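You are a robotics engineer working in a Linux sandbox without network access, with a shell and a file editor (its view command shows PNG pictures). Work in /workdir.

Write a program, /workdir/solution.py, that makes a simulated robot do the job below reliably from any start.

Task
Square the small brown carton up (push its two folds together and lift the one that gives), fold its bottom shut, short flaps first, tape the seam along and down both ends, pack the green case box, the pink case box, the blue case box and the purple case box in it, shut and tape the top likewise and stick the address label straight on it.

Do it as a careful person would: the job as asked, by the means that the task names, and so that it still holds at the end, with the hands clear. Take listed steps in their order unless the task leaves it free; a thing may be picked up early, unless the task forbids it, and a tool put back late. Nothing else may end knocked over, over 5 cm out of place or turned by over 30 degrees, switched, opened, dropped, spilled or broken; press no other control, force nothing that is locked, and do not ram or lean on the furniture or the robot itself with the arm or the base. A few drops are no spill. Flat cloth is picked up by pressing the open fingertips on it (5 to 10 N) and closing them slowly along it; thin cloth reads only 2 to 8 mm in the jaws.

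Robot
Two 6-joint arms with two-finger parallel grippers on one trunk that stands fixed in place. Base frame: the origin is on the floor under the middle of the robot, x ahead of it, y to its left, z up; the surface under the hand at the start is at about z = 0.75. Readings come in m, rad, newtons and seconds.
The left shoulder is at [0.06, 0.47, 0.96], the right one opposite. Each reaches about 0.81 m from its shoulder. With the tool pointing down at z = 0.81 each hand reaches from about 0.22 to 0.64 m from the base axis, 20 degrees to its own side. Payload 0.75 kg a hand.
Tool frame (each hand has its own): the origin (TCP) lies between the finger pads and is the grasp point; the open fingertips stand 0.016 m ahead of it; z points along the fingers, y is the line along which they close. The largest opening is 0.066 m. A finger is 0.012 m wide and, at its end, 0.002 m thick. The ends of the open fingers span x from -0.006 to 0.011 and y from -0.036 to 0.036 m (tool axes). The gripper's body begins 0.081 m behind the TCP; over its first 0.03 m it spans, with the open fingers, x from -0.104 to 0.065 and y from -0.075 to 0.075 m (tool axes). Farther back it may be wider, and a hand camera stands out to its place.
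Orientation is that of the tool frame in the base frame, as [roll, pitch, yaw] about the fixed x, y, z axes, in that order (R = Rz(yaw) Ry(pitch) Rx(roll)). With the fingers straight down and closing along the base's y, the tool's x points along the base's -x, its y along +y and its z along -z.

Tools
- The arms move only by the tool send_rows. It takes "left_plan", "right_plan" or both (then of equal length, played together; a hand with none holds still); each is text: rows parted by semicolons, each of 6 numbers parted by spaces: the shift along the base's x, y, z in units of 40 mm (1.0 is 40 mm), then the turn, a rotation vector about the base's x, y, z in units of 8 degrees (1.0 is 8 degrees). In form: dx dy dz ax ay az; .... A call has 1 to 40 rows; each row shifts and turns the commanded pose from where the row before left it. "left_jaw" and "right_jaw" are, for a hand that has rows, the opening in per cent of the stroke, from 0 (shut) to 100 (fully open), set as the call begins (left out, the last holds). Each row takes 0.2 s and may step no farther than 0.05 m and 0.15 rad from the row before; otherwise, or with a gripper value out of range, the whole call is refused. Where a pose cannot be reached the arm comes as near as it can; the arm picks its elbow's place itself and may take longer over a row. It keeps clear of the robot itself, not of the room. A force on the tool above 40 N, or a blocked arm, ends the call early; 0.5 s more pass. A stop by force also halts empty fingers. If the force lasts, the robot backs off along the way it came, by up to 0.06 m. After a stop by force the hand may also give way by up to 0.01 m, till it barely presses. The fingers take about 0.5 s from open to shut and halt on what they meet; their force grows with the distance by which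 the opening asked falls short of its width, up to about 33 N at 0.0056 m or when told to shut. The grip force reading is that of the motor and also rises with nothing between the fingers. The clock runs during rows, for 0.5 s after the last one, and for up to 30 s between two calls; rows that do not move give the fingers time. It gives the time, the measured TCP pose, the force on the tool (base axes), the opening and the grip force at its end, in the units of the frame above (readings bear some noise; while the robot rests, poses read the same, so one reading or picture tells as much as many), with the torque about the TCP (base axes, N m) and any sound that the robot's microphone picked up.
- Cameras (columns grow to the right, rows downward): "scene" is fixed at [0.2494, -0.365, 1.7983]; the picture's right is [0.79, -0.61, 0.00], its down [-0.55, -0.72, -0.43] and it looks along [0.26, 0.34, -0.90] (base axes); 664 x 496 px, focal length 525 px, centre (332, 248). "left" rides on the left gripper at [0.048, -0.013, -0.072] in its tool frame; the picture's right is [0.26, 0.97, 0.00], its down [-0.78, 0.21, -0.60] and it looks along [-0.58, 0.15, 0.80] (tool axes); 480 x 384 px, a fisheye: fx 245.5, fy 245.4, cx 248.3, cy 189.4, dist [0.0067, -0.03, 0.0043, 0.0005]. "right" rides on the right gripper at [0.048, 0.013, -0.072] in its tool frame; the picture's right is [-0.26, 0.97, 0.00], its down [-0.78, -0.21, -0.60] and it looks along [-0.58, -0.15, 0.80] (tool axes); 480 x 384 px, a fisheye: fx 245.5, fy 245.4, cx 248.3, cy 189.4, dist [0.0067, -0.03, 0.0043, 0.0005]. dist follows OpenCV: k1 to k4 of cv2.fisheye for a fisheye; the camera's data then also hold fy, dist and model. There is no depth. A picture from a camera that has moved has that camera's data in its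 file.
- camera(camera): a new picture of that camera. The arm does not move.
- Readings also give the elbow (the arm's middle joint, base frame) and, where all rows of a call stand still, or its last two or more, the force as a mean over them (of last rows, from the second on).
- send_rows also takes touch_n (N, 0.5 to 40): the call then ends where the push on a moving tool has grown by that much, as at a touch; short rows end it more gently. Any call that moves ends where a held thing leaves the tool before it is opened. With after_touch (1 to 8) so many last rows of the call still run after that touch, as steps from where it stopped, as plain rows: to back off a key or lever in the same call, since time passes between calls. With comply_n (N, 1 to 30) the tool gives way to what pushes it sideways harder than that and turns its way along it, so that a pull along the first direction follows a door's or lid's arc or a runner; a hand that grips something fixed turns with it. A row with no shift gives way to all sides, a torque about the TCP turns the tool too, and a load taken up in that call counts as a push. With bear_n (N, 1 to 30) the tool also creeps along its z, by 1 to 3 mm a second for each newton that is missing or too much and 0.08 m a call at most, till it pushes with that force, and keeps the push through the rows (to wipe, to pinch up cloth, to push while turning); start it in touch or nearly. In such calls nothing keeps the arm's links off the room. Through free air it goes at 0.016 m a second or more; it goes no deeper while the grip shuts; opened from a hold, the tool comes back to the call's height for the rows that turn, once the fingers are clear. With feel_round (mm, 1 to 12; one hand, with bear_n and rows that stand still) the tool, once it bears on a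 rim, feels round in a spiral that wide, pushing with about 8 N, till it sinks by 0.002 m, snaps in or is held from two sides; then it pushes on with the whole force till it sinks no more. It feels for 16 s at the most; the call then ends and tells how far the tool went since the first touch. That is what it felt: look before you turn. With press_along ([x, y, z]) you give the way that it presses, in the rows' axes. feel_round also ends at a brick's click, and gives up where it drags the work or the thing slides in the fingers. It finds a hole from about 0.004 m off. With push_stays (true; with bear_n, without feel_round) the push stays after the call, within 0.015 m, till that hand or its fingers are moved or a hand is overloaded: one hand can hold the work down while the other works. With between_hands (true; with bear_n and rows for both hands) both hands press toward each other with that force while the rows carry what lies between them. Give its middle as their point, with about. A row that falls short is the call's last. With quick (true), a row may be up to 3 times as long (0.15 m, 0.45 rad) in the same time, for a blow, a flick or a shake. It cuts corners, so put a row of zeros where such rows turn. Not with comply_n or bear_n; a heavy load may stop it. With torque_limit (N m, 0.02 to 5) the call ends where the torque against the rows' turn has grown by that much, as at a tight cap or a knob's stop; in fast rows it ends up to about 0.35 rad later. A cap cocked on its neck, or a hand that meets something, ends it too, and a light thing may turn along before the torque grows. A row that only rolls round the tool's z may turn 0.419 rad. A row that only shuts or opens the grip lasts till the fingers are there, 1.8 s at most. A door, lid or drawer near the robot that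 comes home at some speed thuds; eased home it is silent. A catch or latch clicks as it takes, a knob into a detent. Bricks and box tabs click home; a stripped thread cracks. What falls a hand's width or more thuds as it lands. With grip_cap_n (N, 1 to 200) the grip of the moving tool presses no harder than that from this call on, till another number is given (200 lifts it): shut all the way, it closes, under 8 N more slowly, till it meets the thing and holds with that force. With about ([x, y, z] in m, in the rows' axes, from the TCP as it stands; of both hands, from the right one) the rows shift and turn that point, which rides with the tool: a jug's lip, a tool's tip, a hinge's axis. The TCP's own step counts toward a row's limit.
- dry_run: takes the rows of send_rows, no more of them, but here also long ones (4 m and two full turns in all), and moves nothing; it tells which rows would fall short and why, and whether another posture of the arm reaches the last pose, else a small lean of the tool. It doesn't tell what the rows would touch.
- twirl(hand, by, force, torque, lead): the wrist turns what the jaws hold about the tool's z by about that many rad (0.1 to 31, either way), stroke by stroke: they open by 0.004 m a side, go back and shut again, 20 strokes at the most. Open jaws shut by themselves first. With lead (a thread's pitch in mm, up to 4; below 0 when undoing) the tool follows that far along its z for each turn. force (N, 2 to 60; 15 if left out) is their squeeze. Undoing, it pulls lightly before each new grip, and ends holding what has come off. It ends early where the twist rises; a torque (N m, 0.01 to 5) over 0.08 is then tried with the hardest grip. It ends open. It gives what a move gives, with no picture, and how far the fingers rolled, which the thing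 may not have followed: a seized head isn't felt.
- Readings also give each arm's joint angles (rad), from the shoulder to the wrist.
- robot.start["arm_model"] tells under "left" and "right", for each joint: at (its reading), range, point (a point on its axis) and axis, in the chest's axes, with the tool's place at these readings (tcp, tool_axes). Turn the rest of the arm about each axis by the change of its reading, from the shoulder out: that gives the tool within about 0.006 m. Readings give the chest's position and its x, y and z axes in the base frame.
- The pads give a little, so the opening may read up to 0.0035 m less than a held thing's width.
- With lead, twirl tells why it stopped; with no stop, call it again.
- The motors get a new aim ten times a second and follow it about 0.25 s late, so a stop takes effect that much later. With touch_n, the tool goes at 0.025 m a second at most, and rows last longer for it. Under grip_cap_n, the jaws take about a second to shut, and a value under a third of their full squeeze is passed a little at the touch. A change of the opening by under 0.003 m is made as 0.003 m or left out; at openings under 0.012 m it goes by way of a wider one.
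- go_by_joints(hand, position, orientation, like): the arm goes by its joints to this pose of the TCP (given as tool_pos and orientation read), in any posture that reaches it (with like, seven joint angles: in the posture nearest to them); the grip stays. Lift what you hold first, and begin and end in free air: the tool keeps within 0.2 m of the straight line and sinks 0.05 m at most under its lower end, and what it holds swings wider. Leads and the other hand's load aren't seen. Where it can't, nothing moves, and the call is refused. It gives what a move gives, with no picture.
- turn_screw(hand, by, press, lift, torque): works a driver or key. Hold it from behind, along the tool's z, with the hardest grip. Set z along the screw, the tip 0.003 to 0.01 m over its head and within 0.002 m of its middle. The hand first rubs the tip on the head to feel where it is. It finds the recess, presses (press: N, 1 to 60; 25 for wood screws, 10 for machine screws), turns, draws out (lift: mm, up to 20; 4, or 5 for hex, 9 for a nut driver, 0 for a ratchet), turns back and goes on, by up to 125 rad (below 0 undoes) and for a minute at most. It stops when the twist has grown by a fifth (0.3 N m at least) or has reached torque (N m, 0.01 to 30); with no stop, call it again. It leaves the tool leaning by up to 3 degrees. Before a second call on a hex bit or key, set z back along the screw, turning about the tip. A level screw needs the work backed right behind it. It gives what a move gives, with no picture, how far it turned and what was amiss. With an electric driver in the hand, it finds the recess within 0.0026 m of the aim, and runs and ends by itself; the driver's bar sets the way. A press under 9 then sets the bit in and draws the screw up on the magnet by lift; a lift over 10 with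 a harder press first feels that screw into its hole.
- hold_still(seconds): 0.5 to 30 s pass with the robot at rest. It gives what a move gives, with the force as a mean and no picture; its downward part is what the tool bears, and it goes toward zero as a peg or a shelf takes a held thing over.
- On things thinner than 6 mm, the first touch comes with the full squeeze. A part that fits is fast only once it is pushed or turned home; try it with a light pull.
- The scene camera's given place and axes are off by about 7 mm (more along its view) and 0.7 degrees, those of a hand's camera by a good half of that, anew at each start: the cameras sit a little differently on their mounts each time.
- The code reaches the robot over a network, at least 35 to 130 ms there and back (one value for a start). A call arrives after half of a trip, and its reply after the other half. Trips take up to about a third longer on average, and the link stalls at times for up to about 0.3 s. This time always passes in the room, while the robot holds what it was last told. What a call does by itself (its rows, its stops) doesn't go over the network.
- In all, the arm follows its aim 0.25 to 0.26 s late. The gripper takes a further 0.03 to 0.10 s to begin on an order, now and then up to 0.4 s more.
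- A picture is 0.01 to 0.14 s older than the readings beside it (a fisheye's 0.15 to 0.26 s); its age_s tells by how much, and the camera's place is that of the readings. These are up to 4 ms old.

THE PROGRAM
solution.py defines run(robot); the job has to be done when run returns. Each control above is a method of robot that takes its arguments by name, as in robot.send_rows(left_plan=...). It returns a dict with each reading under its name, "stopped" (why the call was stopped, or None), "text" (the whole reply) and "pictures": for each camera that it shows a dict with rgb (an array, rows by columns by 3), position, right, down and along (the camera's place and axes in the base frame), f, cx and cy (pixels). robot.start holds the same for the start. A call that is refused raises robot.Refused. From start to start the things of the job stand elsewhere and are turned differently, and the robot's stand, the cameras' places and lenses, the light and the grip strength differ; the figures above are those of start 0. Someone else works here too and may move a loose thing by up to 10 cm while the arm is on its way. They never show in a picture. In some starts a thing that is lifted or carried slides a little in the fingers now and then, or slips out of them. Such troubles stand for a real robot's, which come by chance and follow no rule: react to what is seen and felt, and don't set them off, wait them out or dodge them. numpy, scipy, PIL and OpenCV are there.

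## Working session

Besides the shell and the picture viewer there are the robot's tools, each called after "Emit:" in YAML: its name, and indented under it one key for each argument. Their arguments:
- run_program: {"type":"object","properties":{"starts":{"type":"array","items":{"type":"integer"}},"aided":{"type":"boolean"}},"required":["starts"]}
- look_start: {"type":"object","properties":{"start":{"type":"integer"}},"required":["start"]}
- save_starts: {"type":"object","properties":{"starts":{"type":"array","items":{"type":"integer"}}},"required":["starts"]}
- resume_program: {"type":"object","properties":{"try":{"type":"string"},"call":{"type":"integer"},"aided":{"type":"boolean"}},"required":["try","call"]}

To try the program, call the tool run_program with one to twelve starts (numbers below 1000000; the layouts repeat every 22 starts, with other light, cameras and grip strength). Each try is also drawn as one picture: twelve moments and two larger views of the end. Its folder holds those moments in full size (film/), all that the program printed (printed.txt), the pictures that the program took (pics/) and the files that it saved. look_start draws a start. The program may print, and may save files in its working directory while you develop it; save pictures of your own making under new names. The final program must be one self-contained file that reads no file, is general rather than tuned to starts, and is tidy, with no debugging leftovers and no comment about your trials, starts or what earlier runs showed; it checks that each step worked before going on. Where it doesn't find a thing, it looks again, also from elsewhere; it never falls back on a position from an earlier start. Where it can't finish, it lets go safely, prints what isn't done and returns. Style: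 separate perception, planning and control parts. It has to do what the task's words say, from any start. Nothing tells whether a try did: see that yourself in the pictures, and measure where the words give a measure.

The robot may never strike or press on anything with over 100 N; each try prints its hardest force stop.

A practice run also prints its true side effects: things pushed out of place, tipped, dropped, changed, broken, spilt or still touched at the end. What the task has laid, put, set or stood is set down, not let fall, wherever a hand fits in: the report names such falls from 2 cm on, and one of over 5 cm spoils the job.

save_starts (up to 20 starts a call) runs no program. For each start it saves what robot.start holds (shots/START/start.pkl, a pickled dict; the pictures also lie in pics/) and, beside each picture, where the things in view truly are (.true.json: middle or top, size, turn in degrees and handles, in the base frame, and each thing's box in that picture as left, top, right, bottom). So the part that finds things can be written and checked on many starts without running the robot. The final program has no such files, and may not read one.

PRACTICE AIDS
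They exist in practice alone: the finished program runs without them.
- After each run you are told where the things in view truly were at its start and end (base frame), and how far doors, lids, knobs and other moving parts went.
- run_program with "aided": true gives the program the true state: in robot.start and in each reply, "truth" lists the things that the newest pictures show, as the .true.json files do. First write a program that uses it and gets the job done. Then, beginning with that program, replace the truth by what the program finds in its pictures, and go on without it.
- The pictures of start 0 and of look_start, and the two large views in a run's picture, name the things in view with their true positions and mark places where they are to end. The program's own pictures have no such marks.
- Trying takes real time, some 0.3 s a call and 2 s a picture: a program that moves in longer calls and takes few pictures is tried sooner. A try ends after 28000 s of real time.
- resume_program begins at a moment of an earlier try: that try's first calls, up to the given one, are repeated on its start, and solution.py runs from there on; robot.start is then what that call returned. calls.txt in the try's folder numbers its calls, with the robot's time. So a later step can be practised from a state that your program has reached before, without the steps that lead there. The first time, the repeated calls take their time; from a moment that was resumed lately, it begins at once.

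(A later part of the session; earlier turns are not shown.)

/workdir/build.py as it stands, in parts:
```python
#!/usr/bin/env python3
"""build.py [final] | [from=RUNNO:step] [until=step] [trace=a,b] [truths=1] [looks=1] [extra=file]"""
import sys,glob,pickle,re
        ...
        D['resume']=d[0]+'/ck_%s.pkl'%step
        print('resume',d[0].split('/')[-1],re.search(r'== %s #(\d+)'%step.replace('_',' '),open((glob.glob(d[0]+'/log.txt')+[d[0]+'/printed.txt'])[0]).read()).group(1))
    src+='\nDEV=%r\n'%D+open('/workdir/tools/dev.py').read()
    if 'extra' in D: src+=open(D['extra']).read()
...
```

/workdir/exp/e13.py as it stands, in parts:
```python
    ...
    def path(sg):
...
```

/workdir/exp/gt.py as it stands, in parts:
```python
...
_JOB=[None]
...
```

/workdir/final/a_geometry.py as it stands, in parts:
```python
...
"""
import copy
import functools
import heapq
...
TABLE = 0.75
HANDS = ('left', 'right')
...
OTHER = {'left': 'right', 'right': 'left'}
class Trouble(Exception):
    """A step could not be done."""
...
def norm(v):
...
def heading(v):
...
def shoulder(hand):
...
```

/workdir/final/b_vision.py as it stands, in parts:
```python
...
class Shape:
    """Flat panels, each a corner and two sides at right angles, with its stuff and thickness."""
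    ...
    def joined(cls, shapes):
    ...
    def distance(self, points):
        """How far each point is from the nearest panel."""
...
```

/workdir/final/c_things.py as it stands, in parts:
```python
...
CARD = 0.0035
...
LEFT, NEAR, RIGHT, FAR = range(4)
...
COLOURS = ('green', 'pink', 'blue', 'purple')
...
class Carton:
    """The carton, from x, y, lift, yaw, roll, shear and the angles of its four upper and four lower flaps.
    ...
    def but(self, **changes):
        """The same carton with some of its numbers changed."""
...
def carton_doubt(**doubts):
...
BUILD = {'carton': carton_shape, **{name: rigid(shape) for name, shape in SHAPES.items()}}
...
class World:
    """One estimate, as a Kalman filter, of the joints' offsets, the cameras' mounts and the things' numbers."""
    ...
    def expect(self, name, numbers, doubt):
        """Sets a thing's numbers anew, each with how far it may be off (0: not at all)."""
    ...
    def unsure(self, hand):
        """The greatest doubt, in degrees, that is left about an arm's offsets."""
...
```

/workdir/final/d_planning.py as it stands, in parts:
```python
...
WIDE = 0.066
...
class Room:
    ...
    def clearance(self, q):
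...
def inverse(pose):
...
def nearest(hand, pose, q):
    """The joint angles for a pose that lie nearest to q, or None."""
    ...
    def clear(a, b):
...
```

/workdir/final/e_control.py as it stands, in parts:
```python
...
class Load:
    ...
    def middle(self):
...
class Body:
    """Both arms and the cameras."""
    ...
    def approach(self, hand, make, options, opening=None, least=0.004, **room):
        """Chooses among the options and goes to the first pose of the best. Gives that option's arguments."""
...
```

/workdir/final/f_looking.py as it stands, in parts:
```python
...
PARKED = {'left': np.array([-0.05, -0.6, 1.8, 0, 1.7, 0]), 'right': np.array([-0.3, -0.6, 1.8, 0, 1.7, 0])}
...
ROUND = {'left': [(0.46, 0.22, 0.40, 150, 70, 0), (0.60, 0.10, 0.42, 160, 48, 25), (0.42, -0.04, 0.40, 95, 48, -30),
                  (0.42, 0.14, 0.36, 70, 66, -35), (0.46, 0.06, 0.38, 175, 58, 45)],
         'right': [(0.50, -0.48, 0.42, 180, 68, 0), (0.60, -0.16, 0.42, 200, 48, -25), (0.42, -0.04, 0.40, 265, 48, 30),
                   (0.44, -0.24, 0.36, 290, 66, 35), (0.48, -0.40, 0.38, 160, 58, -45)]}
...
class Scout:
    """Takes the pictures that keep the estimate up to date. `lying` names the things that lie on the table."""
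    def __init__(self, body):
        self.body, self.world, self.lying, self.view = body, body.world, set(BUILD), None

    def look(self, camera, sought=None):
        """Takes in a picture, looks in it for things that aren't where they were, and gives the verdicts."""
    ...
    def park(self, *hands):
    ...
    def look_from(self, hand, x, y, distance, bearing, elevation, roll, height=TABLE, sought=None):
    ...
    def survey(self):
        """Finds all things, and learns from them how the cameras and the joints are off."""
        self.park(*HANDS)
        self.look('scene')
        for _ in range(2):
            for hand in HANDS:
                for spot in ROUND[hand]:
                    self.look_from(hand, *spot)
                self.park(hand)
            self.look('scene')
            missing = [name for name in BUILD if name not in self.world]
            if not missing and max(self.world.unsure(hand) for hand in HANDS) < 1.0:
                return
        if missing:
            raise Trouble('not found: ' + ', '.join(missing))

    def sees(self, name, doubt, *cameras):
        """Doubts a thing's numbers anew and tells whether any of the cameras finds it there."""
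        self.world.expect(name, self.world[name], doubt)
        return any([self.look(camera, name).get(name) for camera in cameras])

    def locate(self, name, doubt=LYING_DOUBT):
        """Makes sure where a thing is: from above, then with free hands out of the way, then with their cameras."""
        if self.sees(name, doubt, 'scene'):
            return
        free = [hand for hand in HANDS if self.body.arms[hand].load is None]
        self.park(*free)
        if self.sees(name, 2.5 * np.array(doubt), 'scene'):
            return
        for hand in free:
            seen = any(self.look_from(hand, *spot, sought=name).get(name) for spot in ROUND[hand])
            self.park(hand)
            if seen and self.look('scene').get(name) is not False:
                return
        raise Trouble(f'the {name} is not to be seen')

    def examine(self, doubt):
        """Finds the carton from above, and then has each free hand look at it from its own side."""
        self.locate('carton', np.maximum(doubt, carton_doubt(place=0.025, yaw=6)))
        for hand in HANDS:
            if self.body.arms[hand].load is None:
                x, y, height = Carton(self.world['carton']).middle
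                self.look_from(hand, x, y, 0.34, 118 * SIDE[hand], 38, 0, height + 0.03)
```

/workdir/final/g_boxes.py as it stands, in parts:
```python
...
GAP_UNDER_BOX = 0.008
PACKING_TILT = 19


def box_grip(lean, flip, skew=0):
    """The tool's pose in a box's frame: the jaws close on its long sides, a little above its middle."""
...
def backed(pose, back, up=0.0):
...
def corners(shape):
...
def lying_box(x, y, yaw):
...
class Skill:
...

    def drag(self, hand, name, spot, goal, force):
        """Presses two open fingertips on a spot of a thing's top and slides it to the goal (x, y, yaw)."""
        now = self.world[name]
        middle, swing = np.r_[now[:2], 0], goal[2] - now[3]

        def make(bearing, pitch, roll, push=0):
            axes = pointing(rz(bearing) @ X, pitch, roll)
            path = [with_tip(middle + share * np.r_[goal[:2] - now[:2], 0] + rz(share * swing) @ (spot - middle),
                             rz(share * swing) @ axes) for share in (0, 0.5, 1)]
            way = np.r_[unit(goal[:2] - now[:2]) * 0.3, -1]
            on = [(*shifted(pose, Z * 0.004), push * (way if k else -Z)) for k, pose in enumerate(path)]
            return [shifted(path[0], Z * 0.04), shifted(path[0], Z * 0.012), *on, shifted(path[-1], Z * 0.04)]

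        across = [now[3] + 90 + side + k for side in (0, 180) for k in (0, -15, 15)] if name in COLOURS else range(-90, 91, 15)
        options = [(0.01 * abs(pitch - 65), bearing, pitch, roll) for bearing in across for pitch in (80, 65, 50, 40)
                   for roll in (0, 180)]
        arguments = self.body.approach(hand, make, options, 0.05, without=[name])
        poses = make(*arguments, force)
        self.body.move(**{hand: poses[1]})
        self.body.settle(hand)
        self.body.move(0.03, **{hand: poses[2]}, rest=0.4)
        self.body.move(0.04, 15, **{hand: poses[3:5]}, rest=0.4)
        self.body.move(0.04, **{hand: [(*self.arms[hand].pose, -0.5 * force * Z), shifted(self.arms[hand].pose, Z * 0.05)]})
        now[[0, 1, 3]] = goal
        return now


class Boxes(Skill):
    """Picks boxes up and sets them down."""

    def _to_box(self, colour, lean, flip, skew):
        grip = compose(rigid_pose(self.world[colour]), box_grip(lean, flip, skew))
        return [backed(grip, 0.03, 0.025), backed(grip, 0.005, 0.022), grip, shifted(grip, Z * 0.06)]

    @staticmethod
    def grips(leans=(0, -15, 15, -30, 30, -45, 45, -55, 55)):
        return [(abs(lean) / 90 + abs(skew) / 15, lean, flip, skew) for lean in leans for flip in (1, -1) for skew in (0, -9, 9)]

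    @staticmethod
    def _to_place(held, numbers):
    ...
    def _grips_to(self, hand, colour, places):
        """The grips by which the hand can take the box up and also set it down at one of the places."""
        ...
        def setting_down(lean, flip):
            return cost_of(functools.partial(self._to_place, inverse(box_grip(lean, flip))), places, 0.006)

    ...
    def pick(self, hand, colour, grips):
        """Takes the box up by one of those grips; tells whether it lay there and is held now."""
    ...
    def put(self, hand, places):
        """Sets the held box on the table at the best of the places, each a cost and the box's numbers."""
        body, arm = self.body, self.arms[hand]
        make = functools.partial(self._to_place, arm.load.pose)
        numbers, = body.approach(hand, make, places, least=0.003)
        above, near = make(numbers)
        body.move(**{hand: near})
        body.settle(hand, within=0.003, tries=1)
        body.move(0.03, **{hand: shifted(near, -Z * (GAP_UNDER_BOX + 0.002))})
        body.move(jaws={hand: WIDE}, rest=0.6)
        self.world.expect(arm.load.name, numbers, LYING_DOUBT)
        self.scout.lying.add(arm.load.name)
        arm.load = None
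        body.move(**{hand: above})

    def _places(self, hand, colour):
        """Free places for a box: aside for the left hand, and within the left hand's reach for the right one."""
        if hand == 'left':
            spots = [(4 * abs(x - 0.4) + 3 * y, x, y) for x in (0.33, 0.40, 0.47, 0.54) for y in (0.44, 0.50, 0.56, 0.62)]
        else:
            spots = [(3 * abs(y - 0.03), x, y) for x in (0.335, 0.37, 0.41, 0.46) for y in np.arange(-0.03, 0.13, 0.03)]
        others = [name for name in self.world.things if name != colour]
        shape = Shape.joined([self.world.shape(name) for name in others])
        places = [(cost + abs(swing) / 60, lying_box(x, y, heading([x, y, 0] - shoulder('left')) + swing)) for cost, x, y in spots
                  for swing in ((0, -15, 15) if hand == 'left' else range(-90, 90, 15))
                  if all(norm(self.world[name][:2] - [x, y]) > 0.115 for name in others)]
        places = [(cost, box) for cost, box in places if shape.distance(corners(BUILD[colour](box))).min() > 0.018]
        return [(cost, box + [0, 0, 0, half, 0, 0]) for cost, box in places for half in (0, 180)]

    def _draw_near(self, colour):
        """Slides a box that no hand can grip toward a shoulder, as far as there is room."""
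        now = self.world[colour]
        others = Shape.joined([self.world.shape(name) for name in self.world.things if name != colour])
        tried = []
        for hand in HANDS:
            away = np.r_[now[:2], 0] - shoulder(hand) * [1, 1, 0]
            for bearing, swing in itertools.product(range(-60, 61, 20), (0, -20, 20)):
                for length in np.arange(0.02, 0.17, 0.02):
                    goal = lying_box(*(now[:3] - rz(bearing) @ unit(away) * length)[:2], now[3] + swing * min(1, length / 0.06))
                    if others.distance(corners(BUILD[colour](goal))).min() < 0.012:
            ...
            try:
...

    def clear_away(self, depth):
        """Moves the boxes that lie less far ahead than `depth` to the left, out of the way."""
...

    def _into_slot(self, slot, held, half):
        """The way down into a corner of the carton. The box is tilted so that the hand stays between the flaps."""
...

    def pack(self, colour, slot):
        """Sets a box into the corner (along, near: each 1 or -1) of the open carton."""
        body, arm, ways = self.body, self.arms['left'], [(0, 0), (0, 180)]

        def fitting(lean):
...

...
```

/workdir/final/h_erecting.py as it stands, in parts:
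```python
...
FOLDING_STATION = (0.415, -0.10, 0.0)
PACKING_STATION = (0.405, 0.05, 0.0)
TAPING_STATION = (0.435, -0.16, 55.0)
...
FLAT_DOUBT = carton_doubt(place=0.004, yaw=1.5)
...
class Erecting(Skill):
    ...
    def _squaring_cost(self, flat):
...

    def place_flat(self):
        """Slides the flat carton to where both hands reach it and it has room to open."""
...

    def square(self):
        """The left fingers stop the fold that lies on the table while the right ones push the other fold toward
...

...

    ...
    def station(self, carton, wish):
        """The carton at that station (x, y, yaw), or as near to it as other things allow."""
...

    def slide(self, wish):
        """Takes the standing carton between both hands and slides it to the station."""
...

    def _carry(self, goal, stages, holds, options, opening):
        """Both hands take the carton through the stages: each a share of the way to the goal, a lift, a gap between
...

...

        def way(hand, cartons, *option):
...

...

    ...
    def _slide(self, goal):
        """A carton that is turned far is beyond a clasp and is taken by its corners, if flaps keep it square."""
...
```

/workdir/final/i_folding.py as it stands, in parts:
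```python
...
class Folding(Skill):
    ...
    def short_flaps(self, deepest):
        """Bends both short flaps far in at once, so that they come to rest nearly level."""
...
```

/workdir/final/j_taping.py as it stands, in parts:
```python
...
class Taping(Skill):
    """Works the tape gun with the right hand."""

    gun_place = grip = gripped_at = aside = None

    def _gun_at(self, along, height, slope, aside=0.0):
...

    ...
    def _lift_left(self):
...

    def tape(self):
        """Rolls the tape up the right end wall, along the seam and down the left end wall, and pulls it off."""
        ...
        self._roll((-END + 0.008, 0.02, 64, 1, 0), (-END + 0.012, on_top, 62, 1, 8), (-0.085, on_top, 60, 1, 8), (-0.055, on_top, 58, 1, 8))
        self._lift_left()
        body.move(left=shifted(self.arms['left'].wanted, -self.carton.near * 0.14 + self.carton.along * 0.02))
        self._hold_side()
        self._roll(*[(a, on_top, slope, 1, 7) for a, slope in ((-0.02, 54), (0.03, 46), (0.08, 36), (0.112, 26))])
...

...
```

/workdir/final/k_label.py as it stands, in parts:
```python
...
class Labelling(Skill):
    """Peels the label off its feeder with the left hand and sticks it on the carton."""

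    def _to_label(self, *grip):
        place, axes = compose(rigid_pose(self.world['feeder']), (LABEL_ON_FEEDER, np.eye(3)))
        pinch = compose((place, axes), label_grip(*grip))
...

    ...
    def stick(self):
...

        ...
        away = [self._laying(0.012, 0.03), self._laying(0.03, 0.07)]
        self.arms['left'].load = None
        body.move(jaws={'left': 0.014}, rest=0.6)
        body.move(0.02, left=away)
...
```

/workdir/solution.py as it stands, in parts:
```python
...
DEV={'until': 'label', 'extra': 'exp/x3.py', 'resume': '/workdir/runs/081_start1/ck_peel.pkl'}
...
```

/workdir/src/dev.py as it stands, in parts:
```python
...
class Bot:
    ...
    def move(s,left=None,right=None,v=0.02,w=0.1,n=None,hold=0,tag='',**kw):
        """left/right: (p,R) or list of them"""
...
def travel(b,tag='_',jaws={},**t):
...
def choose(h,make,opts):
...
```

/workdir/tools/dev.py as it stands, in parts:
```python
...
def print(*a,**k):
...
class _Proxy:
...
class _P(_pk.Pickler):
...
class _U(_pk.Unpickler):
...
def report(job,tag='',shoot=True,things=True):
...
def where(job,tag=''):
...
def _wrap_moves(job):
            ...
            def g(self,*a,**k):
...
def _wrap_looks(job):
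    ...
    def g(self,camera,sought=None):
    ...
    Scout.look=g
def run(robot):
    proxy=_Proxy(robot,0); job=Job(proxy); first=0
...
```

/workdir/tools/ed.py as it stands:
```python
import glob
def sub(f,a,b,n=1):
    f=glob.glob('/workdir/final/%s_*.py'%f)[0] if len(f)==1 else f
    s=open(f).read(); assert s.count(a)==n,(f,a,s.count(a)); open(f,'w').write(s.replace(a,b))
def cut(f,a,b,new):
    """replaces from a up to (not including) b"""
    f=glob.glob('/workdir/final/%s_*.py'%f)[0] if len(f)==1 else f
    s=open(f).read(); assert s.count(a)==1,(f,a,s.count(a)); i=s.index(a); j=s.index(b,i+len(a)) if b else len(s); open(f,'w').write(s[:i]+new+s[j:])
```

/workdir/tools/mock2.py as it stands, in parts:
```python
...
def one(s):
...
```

```bash
cd /workdir && python3 - <<'E'
import sys; sys.path.insert(0,'tools')
from ed import *
cut('g',"    def _places(self","    def _draw_near",'''    def _places(self, hand, colour):
        """Free places for a box: aside for the left hand, and between the hands for the right one.
        The flat carton serves as a place, too."""
        if hand == 'left':
            spots = [(4 * abs(x - 0.4) + 3 * y, x, y) for x in (0.33, 0.40, 0.47, 0.54) for y in (0.44, 0.50, 0.56, 0.62)]
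        else:
            spots = [(6 * abs(y - 0.02), x, y) for x in (0.34, 0.38, 0.42) for y in np.arange(-0.04, 0.13, 0.03)]
        others = [name for name in self.world.things if name not in (colour, 'carton')]
        shape, card, places = Shape.joined([self.world.shape(name) for name in others]), self.world.shape('carton'), []
        for (cost, x, y), swing in itertools.product(spots, (0, -15, 15) if hand == 'left' else range(-90, 90, 15)):
            box = lying_box(x, y, heading([x, y, 0] - shoulder('left')) + swing)
            points = corners(BUILD[colour](box))
            to_card = card.distance(points[points[:, 2] < TABLE + 0.001] + Z * FLAT_THICKNESS)
            if (shape.distance(points).min() > 0.018 and all(norm(self.world[name][:2] - [x, y]) > 0.115 for name in others)
                    and (to_card.min() > 0.018 or to_card.max() < 0.006)):
                box[2] += FLAT_THICKNESS * (to_card.max() < 0.006)
                places += [(cost + abs(swing) / 60, box + [0, 0, 0, half, 0, 0]) for half in (0, 180)]
        return places

''')
sub('g',"PACKING_TILT = 19\n","PACKING_TILT = 19\nFLAT_THICKNESS = 0.008\n")
sub('g',"body.approach(hand, make, places, least=0.003)","body.approach(hand, make, places, least=0.002)")
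sub('g',"inverse(box_grip(lean, flip))), places, 0.006)","inverse(box_grip(lean, flip))), places, 0.005)")
E
python3 tools/mock2.py 0-21
```

```text
 0 (16s)  long_flaps:1982 r reach -2.4; long_flaps:1984 r reach 2.6; take:2183 l feeder -1.8; take:2186 l feeder -20.0
 5 (17s)  put:1519 l blue -1.3
10 (18s)  pick:1498 r reach 14.2; pick:1507 r reach 14.9
15 (17s)  put_gun:2132 r reach 14.3
16 (18s)  pick:1507 l feeder -2.2; put:1519 l pink -1.1
19 (23s)  long_flaps:1982 r reach 10.9
20 (24s)  long_flaps:1982 r reach -2.4; stick:2203 l q5 0.1; stick:2208 l q5 0.1; stick:2210 l q5 0.1
```

```bash
cd /workdir && cat > final/y_job.py <<'E'

# ======================================================================================
# The job
# ======================================================================================

MOST_TRIES = 6


class Job:
    """Chooses each step from how things stand, so that a step that went wrong is simply chosen again."""

    def __init__(self, robot):
        self.world = World()
        self.body = Body(robot, self.world)
        self.scout = Scout(self.body)
        self.boxes, self.erecting, self.folding, self.taping, self.labelling = [
            kind(self.body, self.scout) for kind in (Boxes, Erecting, Folding, Taping, Labelling)]
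        self.tries, self.upset = collections.Counter(), False

    def _opening(self, carton):
        if carton.shear > -45:
            return 'stand', self.erecting.stand_up
        if self.boxes.in_way(0.56):
            return 'clear', lambda: self.boxes.clear_away(0.56)
        if self.erecting.better_place():
            return 'flat', self.erecting.place_flat
        if self.boxes.in_way():
            return 'fetch', self.boxes.clear_away
        return 'square', self.erecting.square

    def _at(self, station, name, step):
        """The step, unless the carton has first to be brought to the station."""
        if self.erecting.stands_at(station):
            return name, step
        return 'slide to ' + name, lambda: self.erecting.slide(station)

    def _closing(self, carton, end):
        if carton.upper[[LEFT, RIGHT]].min() < 60:
            return self._at(FOLDING_STATION, end + ' short', lambda: self.folding.short_flaps(137 if end == 'bottom' else 124))
        if carton.upper[NEAR] < 26:
            return self._at(FOLDING_STATION, end + ' fork', self.folding.bend_near_flap)
        if carton.upper[[NEAR, FAR]].min() < 44:
            return self._at(FOLDING_STATION, end + ' long', self.folding.long_flaps)
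        if self.body.arms['right'].load is None:
            return self._at(TAPING_STATION, end + ' gun', self.taping.take_gun)
        return end + ' tape', lambda: self.taping.tape(end)

    def next_step(self):
        """The name and the action of what is to be done now, or None when the job is done."""
        if self.upset:
            return 'recover', self.recover
        if not self.scout.surveyed:
            return 'survey', self.scout.survey
        carton, arms = Carton(self.world['carton']), self.body.arms
        if carton.roll:
            return self._opening(carton)
        end = 'top' if carton.lower.min() > 45 else 'bottom'
        if arms['right'].load is not None and end in self.taping.taped:
            return end + ' back', self.taping.put_gun
        if self.boxes.in_way():
            return 'fetch', self.boxes.clear_away
        for colour in COLOURS:
            if end == 'top' and colour not in self.boxes.packed:
                return self._at(PACKING_STATION, colour, lambda: self.boxes.pack(colour))
        if end not in self.taping.taped:
            return self._closing(carton, end)
        if end == 'bottom':
            return self._at(PACKING_STATION, 'flip', self.erecting.turn_over)
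        if arms['left'].load is not None:
            return 'label', self.labelling.stick
        if not self.labelling.stuck:
            return self._at(TAPING_STATION, 'peel', self.labelling.take)
        return None

    def recover(self):
        """Takes the hands off what they touch, and finds out how things stand."""
        for hand in HANDS:
            self.boxes.back_off(hand)
        self.boxes.set_down_held()
        self.scout.take_stock()
        self.upset = False

    def attempt(self, name, step):
        self.tries[name] += 1
        try:
            step()
        except (Trouble, self.body.robot.Refused) as trouble:
            print(f'Trouble at "{name}": {trouble}')
            self.upset = True

    def work(self):
        while step := self.next_step():
            if self.tries[step[0]] >= MOST_TRIES * (3 if step[0] == 'recover' else 1):
                print('Not done:', step[0])
                return
            self.attempt(*step)
        self.scout.park(*HANDS)


def run(robot):
    Job(robot).work()
E
python3 - <<'E'
import sys; sys.path.insert(0,'tools')
from ed import *
sub('a',"import copy\n","import collections\nimport copy\n")
# scout
sub('f',"self.lying, self.view = body, body.world, set(BUILD), None\n","self.lying, self.view = body, body.world, set(BUILD), None\n        self.surveyed = False\n")
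cut('f',"            if not missing and max(","    def sees",'''            if not missing and max(self.world.unsure(hand) for hand in HANDS) < 1.0:
                break
        if missing:
            raise Trouble('not found: ' + ', '.join(missing))
        self.surveyed = True

''')
open('final/f_looking.py','a').write('''    def take_stock(self):
        """After trouble: finds the things on the table again, and measures the carton anew."""
        self.park(*[hand for hand in HANDS if self.body.arms[hand].load is None])
        if not self.surveyed:
            return
        self.look('scene')
        for name in sorted(self.lying - set(self.world.things)):
            self.search(name)
        flat = Carton(self.world['carton']).shear < -45
        self.examine(carton_doubt(place=0.012, yaw=4, shear=5, upper=8 * (not flat)))

''')
cut('f',"        for hand in free:\n","    def examine",'''        self.search(name)

    def search(self, name):
        """Has the free hands' cameras look all over the table for a thing."""
        for hand in [hand for hand in HANDS if self.body.arms[hand].load is None]:
            seen = any(self.look_from(hand, *spot, sought=name).get(name) for spot in ROUND[hand])
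            self.park(hand)
            if seen and self.look('scene').get(name) is not False:
                return
        raise Trouble(f'the {name} is not to be seen')

''')
# skills
sub('g',"    def drag(self",'''    def back_off(self, hand):
        """Ends any push, lets go of what is no load, and draws the hand back by the clearest of a few ways."""
        body, arm = self.body, self.arms[hand]
        if np.abs(arm.joints - PARKED[hand]).max() < 0.2:
            return
        if arm.load is not None and arm.load.name != 'label' and arm.gap < 0.015:
            self.scout.lying.add(arm.load.name)
            arm.load = None
        arm.goal, arm.trim = arm.joints, np.zeros(6)
        body.move(0.03, **{hand: arm.goal}, jaws={hand: max(arm.opening, min(arm.gap + 0.014, WIDE))} if arm.load is None else {}, rest=0.4)
        room, here = body.room(hand), arm.wanted
        ways = [nearest(hand, backed(here, back, up), arm.goal) for back, up in ((0.05, 0.01), (0.04, 0.03), (0.02, 0.05), (0, 0.06))]
        ways = [q for q in ways if q is not None and np.abs(q - arm.goal).max() < 0.8]
        if ways:
            body.move(0.03, **{hand: max(ways, key=lambda q: room.clearance(q) + room.clearance((q + arm.goal) / 2))})

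    def drag(self''')
sub('g','''    """Picks boxes up and sets them down."""
''','''    """Picks boxes up and sets them down."""

    packed = ()
''')
sub('g',"        numbers, = body.approach(hand, make, places, least=0.002)\n","        (numbers,), q, _ = choose(body.room(hand, opening=WIDE), make, places, arm.goal, 0.002)\n        body.travel(hand, q)\n")
cut('g',"    def clear_away(self","    def _into_slot",'''    def in_way(self, depth=1.0):
        """The boxes on the table, less far ahead than `depth`, that don't lie aside yet."""
        lying = [colour for colour in COLOURS if colour in self.world]
        return sorted((c for c in lying if self.world[c][0] < depth and self.world[c][1] < 0.39), key=lambda c: -self.world[c][1])

    def clear_away(self, depth=1.0):
        """Moves those boxes to the left, out of the way."""
        for _ in range(16):
            if not self.in_way(depth):
                return
            for hand, colour in itertools.product(HANDS, self.in_way(depth)):
                places = self._places(hand, colour)
                grips = self._grips_to(hand, colour, places)
                if grips:
                    self.scout.park(OTHER[hand])
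                    if self.pick(hand, colour, grips):
                        self.put(hand, places)
                        self.scout.look('scene')
                    break
            else:
                self._draw_near(self.in_way(depth)[0])
        raise Trouble('the boxes could not be cleared away')

    def set_down_held(self):
        for hand, arm in self.arms.items():
            if arm.load is not None and arm.load.name in COLOURS:
                self.put(hand, self._places(hand, arm.load.name))

''')
sub('g','''    def pack(self, colour, slot):
        """Sets a box into the corner (along, near: each 1 or -1) of the open carton."""
        body, arm, ways = self.body, self.arms['left'], [(0, 0), (0, 180)]
''','''    def pack(self, colour):
        """Sets a box into the next corner of the open carton."""
        body, arm, ways = self.body, self.arms['left'], [(0, 0), (0, 180)]
        slot = ((-1, -1), (-1, 1), (1, -1), (1, 1))[len(self.packed)]
''')
sub('g',"        arm.load = None\n        body.move(0.05, left=poses[::-1])","        arm.load, self.packed = None, (*self.packed, colour)\n        body.move(0.05, left=poses[::-1])")
cut('h',"    def place_flat(self","    def square",'''    def better_place(self):
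        """The flat carton where both hands reach it and it has room to open, unless it lies about as well now."""
        flat = self.carton
        goals = [flat.but(place=(x, y), yaw=0) for x in (0.385, 0.40, 0.42) for y in np.arange(-0.28, -0.05, 0.03)]
        goal = min(goals, key=lambda g: self._squaring_cost(g) + 3 * norm(g.middle - flat.middle))
        return goal if self._squaring_cost(flat) > self._squaring_cost(goal) + 0.8 else None

    def place_flat(self):
        self.scout.park('left')
        self.scout.locate('carton', FLAT_DOUBT)
        flat, goal = self.carton, self.better_place()
        if goal:
            spot = np.r_[(flat.middle - flat.along * 0.02)[:2], TABLE + 2 * CARD]
            self.world.expect('carton', self.drag('right', 'carton', spot, np.r_[goal.middle[:2], 0], 9), FLAT_DOUBT)
            self.scout.park('right')
            self.scout.locate('carton', FLAT_DOUBT * 4)

''')
cut('h',"    def slide(self","    def _carry",'''    def stands_at(self, wish):
        now, goal = self.carton, self.station(self.carton, wish)
        return norm(goal.middle - now.middle) < 0.014 and abs(goal.yaw - now.yaw) < 5

    def slide(self, wish):
        """Takes the standing carton between both hands and slides it to the station."""
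        self.scout.examine(self.doubt)
        if not self.stands_at(wish):
            self._slide(self.station(self.carton, wish))
            self.scout.examine(self.doubt)

''')
sub('j',"gun_place = grip = gripped_at = aside = None","gun_place = grip = gripped_at = aside = None\n    taped = ()")
sub('j',"def tape(self):","def tape(self, end):")
sub('j',"        self._lift_left()\n        self.scout.park('left')\n","        self.taped += (end,)\n        self._lift_left()\n        self.scout.park('left')\n")
sub('k','''sticks it on the carton."""
''','''sticks it on the carton."""

    stuck = False
''')
sub('k',"self.arms['left'].load = None\n","self.arms['left'].load, self.stuck = None, True\n")
cut('tools/dev.py',"def run(robot):",None,'''class _End(BaseException): pass
def run(robot):
    proxy=_Proxy(robot,0); job=Job(proxy)
    if DEV.get('resume'):
        u=_U(open(DEV['resume'],'rb')); u.robot=proxy; proxy.n,name,state=u.load()
        for k,v in state.items():
            if k not in ('attempt','tracing'): job.__dict__[k]=v
        if DEV.get('fresh',1): job.tries.clear()
    job.tracing=False; _wrap_moves(job); _wrap_looks(job); plain=Job.attempt; seen=collections.Counter()
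    if 'dev_setup' in globals(): dev_setup(job)
    def attempt(self,name,step):
        key=name.replace(' ','_'); job.tracing=any(k==key or k==name.split()[-1]==name.replace('top ','').replace('bottom ','') for k in DEV.get('trace') or ()); t0=_tm.process_time()
        if 'dev_'+key in globals(): step=lambda:globals()['dev_'+key](job)
        def told():
            try: step()
            except Exception as e:
                tb=_tb.extract_tb(e.__traceback__); at=' < '.join('%s:%d'%(f.name,f.lineno) for f in tb[:0:-1][:4])
                if not isinstance(e,(Trouble,proxy.Refused)) or DEV.get('mock'): print('FAILED',name,'#%d'%proxy.n,repr(e),at); raise _End
                print('   at #%d'%proxy.n,at); where(job); job.tracing=False; report(job,things=0); job.troubles=getattr(job,'troubles',0)+1
                if job.troubles>DEV.get('troubles',5): print('FAILED',name,'#%d'%proxy.n,repr(e)); raise _End
                raise
        plain(self,name,told); seen[key]+=1; tag=key+str(seen[key])*(seen[key]>1)
        if not DEV.get('mock'):
            job.tracing=False
            if not job.upset: report(job,things=DEV.get('boxes',0))
            _P(open('ck_%s.pkl'%tag,'wb')).dump((proxy.n,name,{k:v for k,v in job.__dict__.items() if k!='troubles'}))
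            print('== %s #%d t%.0f'%(tag,proxy.n,proxy.last['time_s']))
        if DEV.get('until') in (tag,key.split('_')[-1]*(not key.startswith('slide'))): raise _End
    Job.attempt=attempt
    try: job.work(); DEV.get('mock') or print('END #%d t%.0f'%(proxy.n,proxy.last['time_s']))
    except _End: pass
    return job
''')
sub('build.py',"step.replace('_',' ')","step")
E
python3 tools/mock2.py 0-21
```

```text
 0 (19s)  long_flaps:2030 r reach -2.4; long_flaps:2032 r reach 2.6; take:2235 l feeder -1.8; take:2238 l feeder -20.0
 5 (20s)  put:1556 l blue -1.3
10 (20s)  pick:1534 r reach 14.2; pick:1543 r reach 14.9
15 (20s)  put_gun:2182 r reach 14.3
16 (20s)  pick:1543 l feeder -2.2; put:1556 l pink -1.1
19 (25s)  long_flaps:2030 r reach 10.9
20 (21s)  long_flaps:2030 r reach -2.4; stick:2255 l q5 0.1; stick:2260 l q5 0.1; stick:2262 l q5 0.1
```

```bash
cd /workdir && ./build.py troubles=4 && nproc
```

```text
2
```

Emit:
run_program:
  starts: [0,2,3]
  aided: true

```text
start 0: the program ran to its end; ended at 1121 s after 607 calls; force stops 0; side effects: none; picture: runs/083_start0/film.png
truly, at the start (base frame, m): small brown carton middle [0.498, -0.056, 0.752], turned -92.0 degrees; green case box middle [0.535, 0.256, 0.769], turned -120.0 degrees; small brown carton inside top [0.453, -0.054, 0.838], turned -92.0 degrees; pink case box middle [0.374, 0.186, 0.769], turned 5.0 degrees; blue case box middle [0.501, 0.141, 0.769], turned 14.0 degrees; purple case box middle [0.69, -0.155, 0.769], turned 26.0 degrees; address label middle [0.655, 0.1, 0.825], turned -76.0 degrees; small brown carton back bottom flap middle [0.397, -0.222, 0.762], turned to 0.0 degrees (shut 90.0, open 0.0); small brown carton front bottom flap middle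 [0.404, -0.052, 0.752], turned to 0.0 degrees (shut 90.0, open 0.0); small brown carton left bottom flap middle [0.41, -0.017, 0.759], turned to 0.0 degrees (shut 90.0, open 0.0); small brown carton back wall middle [0.491, -0.225, 0.762], turned to 178.0 degrees (shut 90.0, open 0.0); small brown carton left wall middle [0.5, -0.021, 0.759], turned to 2.0 degrees (shut 90.0, open 0.0); small brown carton back top flap middle [0.585, -0.229, 0.762], turned to 0.0 degrees (shut 90.0, open 0.0); label feeder middle [0.68, 0.106, 0.787], turned -76.0 degrees; small brown carton left top flap middle [0.589, -0.024, 0.759], turned to 0.0 degrees (shut 90.0, open 0.0); small brown carton front top flap middle [0.592, -0.06, 0.752], turned to 0.0 degrees (shut 90.0, open 0.0)
truly, at the end (base frame, m): small brown carton middle [0.538, 0.013, 0.883], turned -95.0 degrees; green case box middle [0.392, 0.442, 0.769], turned 175.0 degrees; small brown carton inside top [0.486, 0.018, 0.801], turned -95.0 degrees; pink case box middle [0.394, 0.562, 0.769], turned 15.0 degrees; blue case box middle [0.536, 0.444, 0.769], turned -3.0 degrees; purple case box middle [0.531, 0.561, 0.769], turned 11.0 degrees; address label middle [0.655, 0.1, 0.825], turned -76.0 degrees; small brown carton left top flap middle [0.43, 0.147, 0.917], turned to -0.0 degrees (shut 90.0, open 0.0)
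truly, parts that move: small brown carton back bottom flap turns from 90 (shut) to 0 (open) degrees: 0 at the start, -3.4 to 90.3 on the way, 59.9 at the end; small brown carton front bottom flap turns from 90 (shut) to 0 (open) degrees: 0 at the start, 0 to 90.3 on the way, 51.7 at the end; small brown carton left bottom flap turns from 90 (shut) to 0 (open) degrees: 0 at the start, 0 to 135 on the way, 88.2 at the end; small brown carton back wall turns from 90 (shut) to 0 (open) degrees: 178 at the start, 45 to 178 on the way, 89.7 at the end; small brown carton left wall turns from 90 (shut) to 0 (open) degrees: 2 at the start, 2 to 135 on the way, 90.3 at the end; small brown carton back top flap turns from 90 (shut) to 0 (open) degrees: 0 at the start, 0 to 1.5 on the way, 1.2 at the end; small brown carton left top flap turns from 90 (shut) to 0 (open) degrees: 0 at the start, 0 to 0 on the way, -0 at the end; small brown carton front top flap turns from 90 (shut) to 0 (open) degrees: 0 at the start, -0.4 to 1.5 on the way, 1.4 at the end
Trouble at "clear": stopped in row 5 (left hand): the held thing left the tool; the commanded pose is now the measured one
Trouble at "flip": the carton is not to be seen
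Trouble at "slide to green": the carton is not to be seen
Trouble at "recover": the carton is not to be seen
FAILED recover #607 Trouble('the carton is not to be seen')

start 2: the program ran to its end; ended at 1494 s after 794 calls; force stops 0; side effects: none; picture: runs/083_start2/film.png
truly, at the start (base frame, m): green case box middle [0.392, 0.154, 0.769], turned 98.0 degrees; small brown carton inside top [0.427, -0.042, 0.838], turned -107.0 degrees; pink case box middle [0.309, 0.292, 0.769], turned 46.0 degrees; blue case box middle [0.506, 0.171, 0.769], turned 63.0 degrees; purple case box middle [0.628, -0.281, 0.769], turned 67.0 degrees; address label middle [0.65, 0.155, 0.825], turned -60.0 degrees; small brown carton back bottom flap middle [0.331, -0.191, 0.762], turned to 0.0 degrees (shut 90.0, open 0.0); small brown carton front bottom flap middle [0.38, -0.028, 0.752], turned to 0.0 degrees (shut 90.0, open 0.0); small brown carton left bottom flap middle [0.394, 0.004, 0.759], turned to 0.0 degrees (shut 90.0, open 0.0); small brown carton back wall middle [0.421, -0.218, 0.762], turned to 178.0 degrees (shut 90.0, open 0.0); small brown carton left wall middle [0.48, -0.022, 0.759], turned to 2.0 degrees (shut 90.0, open 0.0); small brown carton back top flap middle [0.511, -0.245, 0.762], turned to 0.0 degrees (shut 90.0, open 0.0); small brown carton front top flap middle [0.56, -0.082, 0.752], turned to 0.0 degrees (shut 90.0, open 0.0); small brown carton left top flap middle [0.566, -0.048, 0.759], turned to 0.0 degrees (shut 90.0, open 0.0); label feeder middle [0.673, 0.168, 0.787], turned -60.0 degrees
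truly, at the end (base frame, m): small brown carton middle [0.485, -0.087, 0.802], turned -36.0 degrees; address label middle [0.413, -0.193, 0.855], turned -126.0 degrees; red tape gun middle [0.451, -0.449, 0.779], turned 7.0 degrees
truly, parts that move: small brown carton back bottom flap turns from 90 (shut) to 0 (open) degrees: 0 at the start, -6.5 to 90.3 on the way, 90 at the end; small brown carton front bottom flap turns from 90 (shut) to 0 (open) degrees: 0 at the start, 0 to 90.3 on the way, 90 at the end; small brown carton left bottom flap turns from 90 (shut) to 0 (open) degrees: 0 at the start, 0 to 137.2 on the way, 89.7 at the end; small brown carton back wall turns from 90 (shut) to 0 (open) degrees: 178 at the start, 45 to 178 on the way, 92.2 at the end; small brown carton left wall turns from 90 (shut) to 0 (open) degrees: 2 at the start, 2 to 135 on the way, 87.8 at the end; small brown carton back top flap turns from 90 (shut) to 0 (open) degrees: 0 at the start, -0.1 to 90.3 on the way, 90.2 at the end; small brown carton front top flap turns from 90 (shut) to 0 (open) degrees: 0 at the start, -0.1 to 90.3 on the way, 90.2 at the end; small brown carton left top flap turns from 90 (shut) to 0 (open) degrees: 0 at the start, 0 to 124.2 on the way, 89.9 at the end
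END #794 t1494

start 3: the program ran to its end; ended at 343 s after 206 calls; force stops 0; side effects: none; picture: runs/083_start3/film.png
truly, at the start (base frame, m): small brown carton middle [0.437, -0.069, 0.752], turned -93.0 degrees; green case box middle [0.385, 0.203, 0.769], turned 4.0 degrees; small brown carton inside top [0.392, -0.067, 0.838], turned -93.0 degrees; pink case box middle [0.504, 0.169, 0.769], turned -90.0 degrees; blue case box middle [0.62, 0.096, 0.769], turned 49.0 degrees; purple case box middle [0.657, -0.251, 0.769], turned 134.0 degrees; address label middle [0.652, 0.243, 0.825], turned -73.0 degrees; small brown carton back bottom flap middle [0.334, -0.234, 0.762], turned to 0.0 degrees (shut 90.0, open 0.0); small brown carton front bottom flap middle [0.343, -0.064, 0.752], turned to 0.0 degrees (shut 90.0, open 0.0); small brown carton left bottom flap middle [0.349, -0.029, 0.759], turned to 0.0 degrees (shut 90.0, open 0.0); small brown carton back wall middle [0.428, -0.239, 0.762], turned to 178.0 degrees (shut 90.0, open 0.0); small brown carton left wall middle [0.439, -0.034, 0.759], turned to 2.0 degrees (shut 90.0, open 0.0); small brown carton back top flap middle [0.522, -0.244, 0.762], turned to 0.0 degrees (shut 90.0, open 0.0); small brown carton front top flap middle [0.531, -0.074, 0.752], turned to 0.0 degrees (shut 90.0, open 0.0); small brown carton left top flap middle [0.529, -0.039, 0.759], turned to 0.0 degrees (shut 90.0, open 0.0)
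truly, at the end (base frame, m): small brown carton middle [0.431, -0.072, 0.752], turned -92.0 degrees; green case box middle [0.403, 0.441, 0.769], turned -5.0 degrees; small brown carton inside top [0.386, -0.07, 0.838], turned -92.0 degrees; pink case box middle [0.401, 0.562, 0.769], turned 15.0 degrees; blue case box middle [0.542, 0.441, 0.769], turned -3.0 degrees; purple case box middle [0.727, -0.009, 0.769], turned 176.0 degrees; address label middle [0.652, 0.243, 0.825], turned -73.0 degrees
truly, parts that move: small brown carton back bottom flap turns from 90 (shut) to 0 (open) degrees: 0 at the start, 0 to 0 on the way, 0 at the end; small brown carton front bottom flap turns from 90 (shut) to 0 (open) degrees: 0 at the start, 0 to 0 on the way, 0 at the end; small brown carton left bottom flap turns from 90 (shut) to 0 (open) degrees: 0 at the start, 0 to 0 on the way, 0 at the end; small brown carton back wall turns from 90 (shut) to 0 (open) degrees: 178 at the start, 178 to 178 on the way, 178 at the end; small brown carton left wall turns from 90 (shut) to 0 (open) degrees: 2 at the start, 2 to 2 on the way, 2 at the end; small brown carton back top flap turns from 90 (shut) to 0 (open) degrees: 0 at the start, 0 to 0 on the way, 0 at the end; small brown carton front top flap turns from 90 (shut) to 0 (open) degrees: 0 at the start, 0 to 0 on the way, 0 at the end; small brown carton left top flap turns from 90 (shut) to 0 (open) degrees: 0 at the start, 0 to 0 on the way, 0 at the end
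Trouble at "fetch": stopped in row 5 (right hand): the held thing left the tool; the commanded pose is now the measured one
Trouble at "fetch": stopped in row 5 (right hand): the held thing left the tool; the commanded pose is now the measured one
Trouble at "fetch": the purple box cannot be reached
Trouble at "fetch": the purple box cannot be reached
FAILED fetch #206 Trouble('the purple box cannot be reached')
```

```bash
cd /workdir && cat > tools/lg.sh <<'E'
#!/bin/bash
# lg.sh RUN_START from-regex nlines
f=$(ls -d /workdir/runs/$1*)/log.txt
sed 's/  */ /g; s/\[ /[/g; s/ t \[-*0\. -*0\. 1\. *\]//; s/ roll 0//; s/ bot ? ? ? ?//; s/ top ? ? ? ?//' $f | awk -v p="$2" -v n="${3:-999}" '$0~p{on=1} on&&n-->0' | awk '/heard/{h=h" "$1":"$3; next} {if(h)print h; h=""; print}' | cut -c1-${4:-170}
E
chmod +x tools/lg.sh; tools/lg.sh 083_start0 "== square" 62; ls -la --time-style=full-iso runs/083_start*/film.png | cut -c30-
```

```text
== square #228 t389
 est [415 -97 886] yaw -0.3 sh -0.3 up [1 1 0 0]
 tru front [0.326, -0.094, 0.886] yaw 0.0 tilt 90 th [89.3] bot ? ? -0 ?
== stand #240 t421
 est [414 -96 886] yaw -0.4 sh -0.6 up [82 1 83 -1]
 tru [414 -93 886] yaw 0.5 t [-0. 0. -1.] th [89.3] bot 82 0 83 0 top 0 ? -0 ?
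== bottom_short #266 t480
 est [416 -96 886] yaw -1.6 sh 0.7 up [86 38 87 -1]
 tru [415 -93 886] yaw -0.8 t [-0. 0. -1.] th [90.5] bot 85 37 87 0 top 0 1 -0 ?
== bottom_fork #291 t533
 est [417 -97 886] yaw -1.8 sh 1.5 up [88 53 88 52]
 tru [417 -94 886] yaw -1.1 t [-0. -0. -1.] th [91.3] bot 88 53 88 53 top 0 ? -0 ?
== bottom_long #311 t587
 est [433 -156 886] yaw 55.3 sh -2.0 up [88 52 89 52]
 tru [434 -153 886] yaw 56.1 t [-0. 0. -1.] th [87.7] bot 89 52 89 53 top 0 0 ? 1
== slide_to_bottom_gun #345 t640
 est [433 -156 886] yaw 55.3 sh -2.1 up [88 52 89 52]
 tru [434 -154 886] yaw 56.0 t [0. 0. -1.] th [87.7] bot 89 52 89 53 top 0 ? -0 ?
== bottom_gun #355 t661
 est [433 -156 886] yaw 55.2 sh -2.1 up [90 90 90 89]
 tru [438 -157 886] yaw 56.0 t [-0. 0. -1.] th [92.1] bot 89 53 ? 53 top 0 ? ? ?
== bottom_tape #407 t748
 est [433 -156 886] yaw 55.2 sh -2.1 up [90 90 90 89]
 tru front [0.393, -0.232, 0.886] yaw 56.0 tilt 90 
== bottom_back #419 t780
 est [408 48 886] yaw 1.2 sh -1.4 up [90 90 90 89]
 tru [405 50 886] yaw 1.6 t [-0. -0. -1.] th [87.7] bot 89 53 89 53 top 0 1 -0 ?
== slide_to_flip #449 t837
 #477 look scene car!
 #478 look scene car!
 #481 look left gun! car!
 #484 look left gun! car!
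 #487 look left car!
 #490 look left car!
 #493 look left car! gun!
 #499 look scene car!
 at #499 search:1338 < locate:1329 < turn_over:1918
 #499 
 est [375 62 804] yaw -6.7 sh 6.2 up [-1 -1 0 1]
 tru front [0.378, 0.022, 0.899] yaw 24.0 tilt 128 
Trouble at "flip": the carton is not to be seen
== flip #500 t928
 #501 look scene car!
 #502 look scene car!
 #506 look left car!
 #509 look right pur! car! fee!
 est [260 -20 804] yaw 23.3 sh -8.9 up [-15 -3 -19 -37]
 tru [316 -6 845] yaw 24.0 t [-0.57 -0.25 0.79] th [89.9] bot 87 ? 87 ? top -0 1 0 1
== recover2 #510 t942
 #514 look left car!
 #517 look right pur! car! fee!
 #534 look scene car!
 #535 look scene car!
 #538 look left gun! car!
 #541 look left gun! car!
 #544 look left gun! car!
 #547 look left car! gun!
 #550 look left fee! car!
 #556 look scene car!
 at #556 search:1338 < locate:1329 < examine:1342 < slide:1837
 #556 
 est [414 40 804] yaw -6.4 sh -10.8 up [-15 -3 -19 -37]
744 1970-01-01 00:00:00.000000000 +0000 runs/083_start0/film.png
530 1970-01-01 00:00:00.000000000 +0000 runs/083_start2/film.png
601 1970-01-01 00:00:00.000000000 +0000 runs/083_start3/film.png
```

```bash
cd /workdir; cat exp/gt.py; tools/lg.sh 083_start2 "== bottom_gun" | grep -E "rip|snap|_gun|_tape"; tools/lg.sh 083_start3 "== clear" 60
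```

```text
def _tc(fresh):
    T={t['name'][19:]:t for t in fresh if 'carton' in t['name']}; A=[];B=[]
    for n,t in T.items():
        if n.endswith('flap') and 'pivot' in t:
            s,e=n.split()[:2]; e=1 if e=='top' else -1
            A.append({'front':(0,-.085,.0505*e),'back':(0,.085,.0505*e),'left':(.12,0,.047*e),'right':(-.12,0,.047*e)}[s]); B.append(t['pivot'])
    if len(A)<3: return None
    A=np.array(A);B=np.array(B); R=Rotation.align_vectors(B-B.mean(0),A-A.mean(0))[0].as_matrix(); return B.mean(0)-R@A.mean(0),R,T
def gun_true(job,G0):
    from scipy.optimize import least_squares
    p=job.body.robot; p.camera(camera='scene'); t=[t for t in p.fresh if 'gun' in t['name']]
    c=_tc(p.fresh)
    if c is not None: job._c=c
    if not t or 'handles' not in t[0] or not hasattr(job,'_c'): return 'no gun'
    t=t[0]; v=unit(np.array(t['handles'][0])-t['centre'])
    def res(w):
        G=turn(w)@G0
        return np.r_[G@unit([-93.5,-17,0])-v,math.acos(min(1,G[2,2]))-math.radians(t['tilt']),0.5*math.hypot(G[0,0],G[1,0])*math.radians(wrap(math.degrees(math.atan2(G[1,0],G[0,0]))-t['yaw'])),0.01*w]
    G=turn(least_squares(res,np.zeros(3)).x)@G0; o=np.array(t['centre'])+G@[0.1415,-0.0505,0]
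    cc,R,T=job._c; al=R[:,0]*np.sign(R[:,0]@job.taping.carton.along); nr=np.cross(Z,al); d=o-cc
    end='bottom' if R[2,2]<0 else 'top'
    fl=' '.join('%.0f'%T[k]['now'] if k in T else '?' for k in ['%s %s flap'%(s,e) for e in (end,{'top':'bottom','bottom':'top'}[end]) for s in ('front','back')])
    return 'a%.0f n%.0f h%.0f al%.0f roll%.0f |C%s %.0f %.0f y%.0f fl %s'%(d@al*1e3,d@nr*1e3,(d[2]-TOP)*1e3,math.degrees(math.atan2(-G[2,0],-G[:,0]@al)),math.degrees(math.asin(G[2,2])),'' if c is not None else '?',cc[0]*1e3,cc[1]*1e3,heading(al)-90,fl)
_JOB=[None]
def _roll_traced(self,*steps,speed=0.05):
    for s in steps:
        self.body.heard=''; _roll0(self,s,speed=speed); arm=self.arms['right']; e=(compose(arm.pose,arm.load.pose)[0]-self.carton.at(0,0,TOP))*1e3; c=self.carton
        print('#%d'%self.body.robot.n,'(%.0f %.0f %d %d %d)'%(s[0]*1e3,s[1]*1e3,*s[2:5]),'kin %.0f %.0f %.0f'%(e@c.along,e@c.near,e[2]),'>',gun_true(_JOB[0],compose(arm.wanted,arm.load.pose)[1]),self.body.heard)
_roll0=Taping._roll
def dev_b_tape(job):
    _JOB[0]=job; Taping._roll=_roll_traced; DEV['heard']=0; job.taping.tape()
dev_t_tape=dev_b_tape
== bottom_gun #336 t623
 #353:rip #356:rip #357:rip #360:rip #361:rip #362:rip #371:rip #372:rip #373:rip, #374:rip #375:rip #378:rip #379:rip #380:rip #384:snap
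== bottom_tape #389 t712
== slide_to_top_gun #675 t1276
== top_gun #687 t1299
 #700:rip #701:snap, #702:snap, #703:rip #707:rip #708:rip #709:rip #718:rip #719:rip, #720:rip #721:rip #724:rip #731:snap
== top_tape #736 t1380
== clear #70 t102
 est [425 -156 756] yaw -2.4 roll -90 sh -88.0 up [0 0 0 0]
 tru front [0.432, -0.071, 0.752] yaw -2.0 tilt 0 
== flat #81 t121
 est [425 -156 756] yaw -2.1 roll -90 sh -88.0 up [0 0 0 0]
 tru front [0.431, -0.072, 0.752] yaw -2.0 tilt 0 
== flat2 #91 t138
 #99 STOP stopped in row 5 (right hand): the held thing left the tool; the commanded pose is now the
 at #99 _send:1145 < move:1171 < pick:1543 < clear_away:1621
 #99 |R tip 655 -256 827 e(0 0 0) F(-2 -1 -1) g34.6
 est [425 -156 756] yaw -2.0 roll -90 sh -88.0 up [0 0 0 0]
 tru [428 -156 758] yaw -1.8 t [1. -0.03 0.01] th [2.0] bot ? 0 ? 0 top 0 0 ? 0
Trouble at "fetch": stopped in row 5 (right hand): the held thing left the tool; the commanded pose is now the measured one
== fetch #100 t154
 est [425 -156 757] yaw -2.2 roll -90 sh -88.0 up [0 0 0 0]
 tru [428 -157 757] yaw -1.9 t [1. -0.03 0. ] th [2.0] bot 0 0 -0 0 top 0 ? -0 ?
== recover #119 t188
 #131 STOP stopped in row 5 (right hand): the held thing left the tool; the commanded pose is now the
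 #131:thud
 at #131 _send:1145 < move:1171 < travel:1229 < put:1551
 #131 |R tip 634 7 987 e(0 0 0) F(0 -1 1) g29.4
 est [425 -156 756] yaw -2.1 roll -90 sh -88.0 up [0 0 0 0]
 tru [428 -156 758] yaw -1.8 t [1. -0.03 0. ] th [2.0] bot 0 0 ? ? top 0 0 ? 0
Trouble at "fetch": stopped in row 5 (right hand): the held thing left the tool; the commanded pose is now the measured one
== fetch2 #132 t212
 est [425 -156 756] yaw -2.1 roll -90 sh -88.0 up [0 0 0 0]
 tru [428 -157 757] yaw -1.9 t [1. -0.03 0. ] th [2.0] bot 0 0 -0 0 top 0 ? -0 ?
== recover2 #153 t250
 at #181 _draw_near:1604 < clear_away:1626
 #181 
 est [426 -156 757] yaw -2.1 roll -90 sh -87.9 up [0 0 0 0]
 tru th []
Trouble at "fetch": the purple box cannot be reached
== fetch3 #182 t300
 est [426 -156 757] yaw -2.2 roll -90 sh -87.8 up [0 0 0 0]
 tru [428 -157 757] yaw -1.9 t [1. -0.03 0. ] th [2.0] bot 0 0 -0 0 top 0 ? -0 ?
== recover3 #191 t312
 at #193 _draw_near:1604 < clear_away:1626
 #193 
 est [426 -156 757] yaw -2.2 roll -90 sh -87.8 up [0 0 0 0]
 tru front [0.431, -0.072, 0.752] yaw -2.0 tilt 0 
Trouble at "fetch": the purple box cannot be reached
== fetch4 #194 t322
 est [425 -156 757] yaw -2.2 roll -90 sh -87.8 up [0 0 0 0]
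 tru [428 -157 757] yaw -1.9 t [1. -0.03 0. ] th [2.0] bot 0 0 -0 0 top 0 ? -0 ?
== recover4 #203 t334
 at #205 _draw_near:1604 < clear_away:1626
 #205 
 est [425 -156 757] yaw -2.2 roll -90 sh -87.8 up [0 0 0 0]
 tru front [0.431, -0.072, 0.752] yaw -2.0 tilt 0 
FAILED fetch #206 Trouble('the purple box cannot be reached')
```

```bash
cd /workdir && python3 - <<'E'
import sys; sys.path.insert(0,'tools')
from ed import *
cut('exp/gt.py',"def dev_b_tape",None,'''def dev_setup(job):
    _JOB[0]=job; Taping._roll=_roll_traced; DEV['heard']=0
''')
E
./build.py from=083_start0:bottom_gun until=tape extra=exp/gt.py
```

```text
resume 083_start0 355
```

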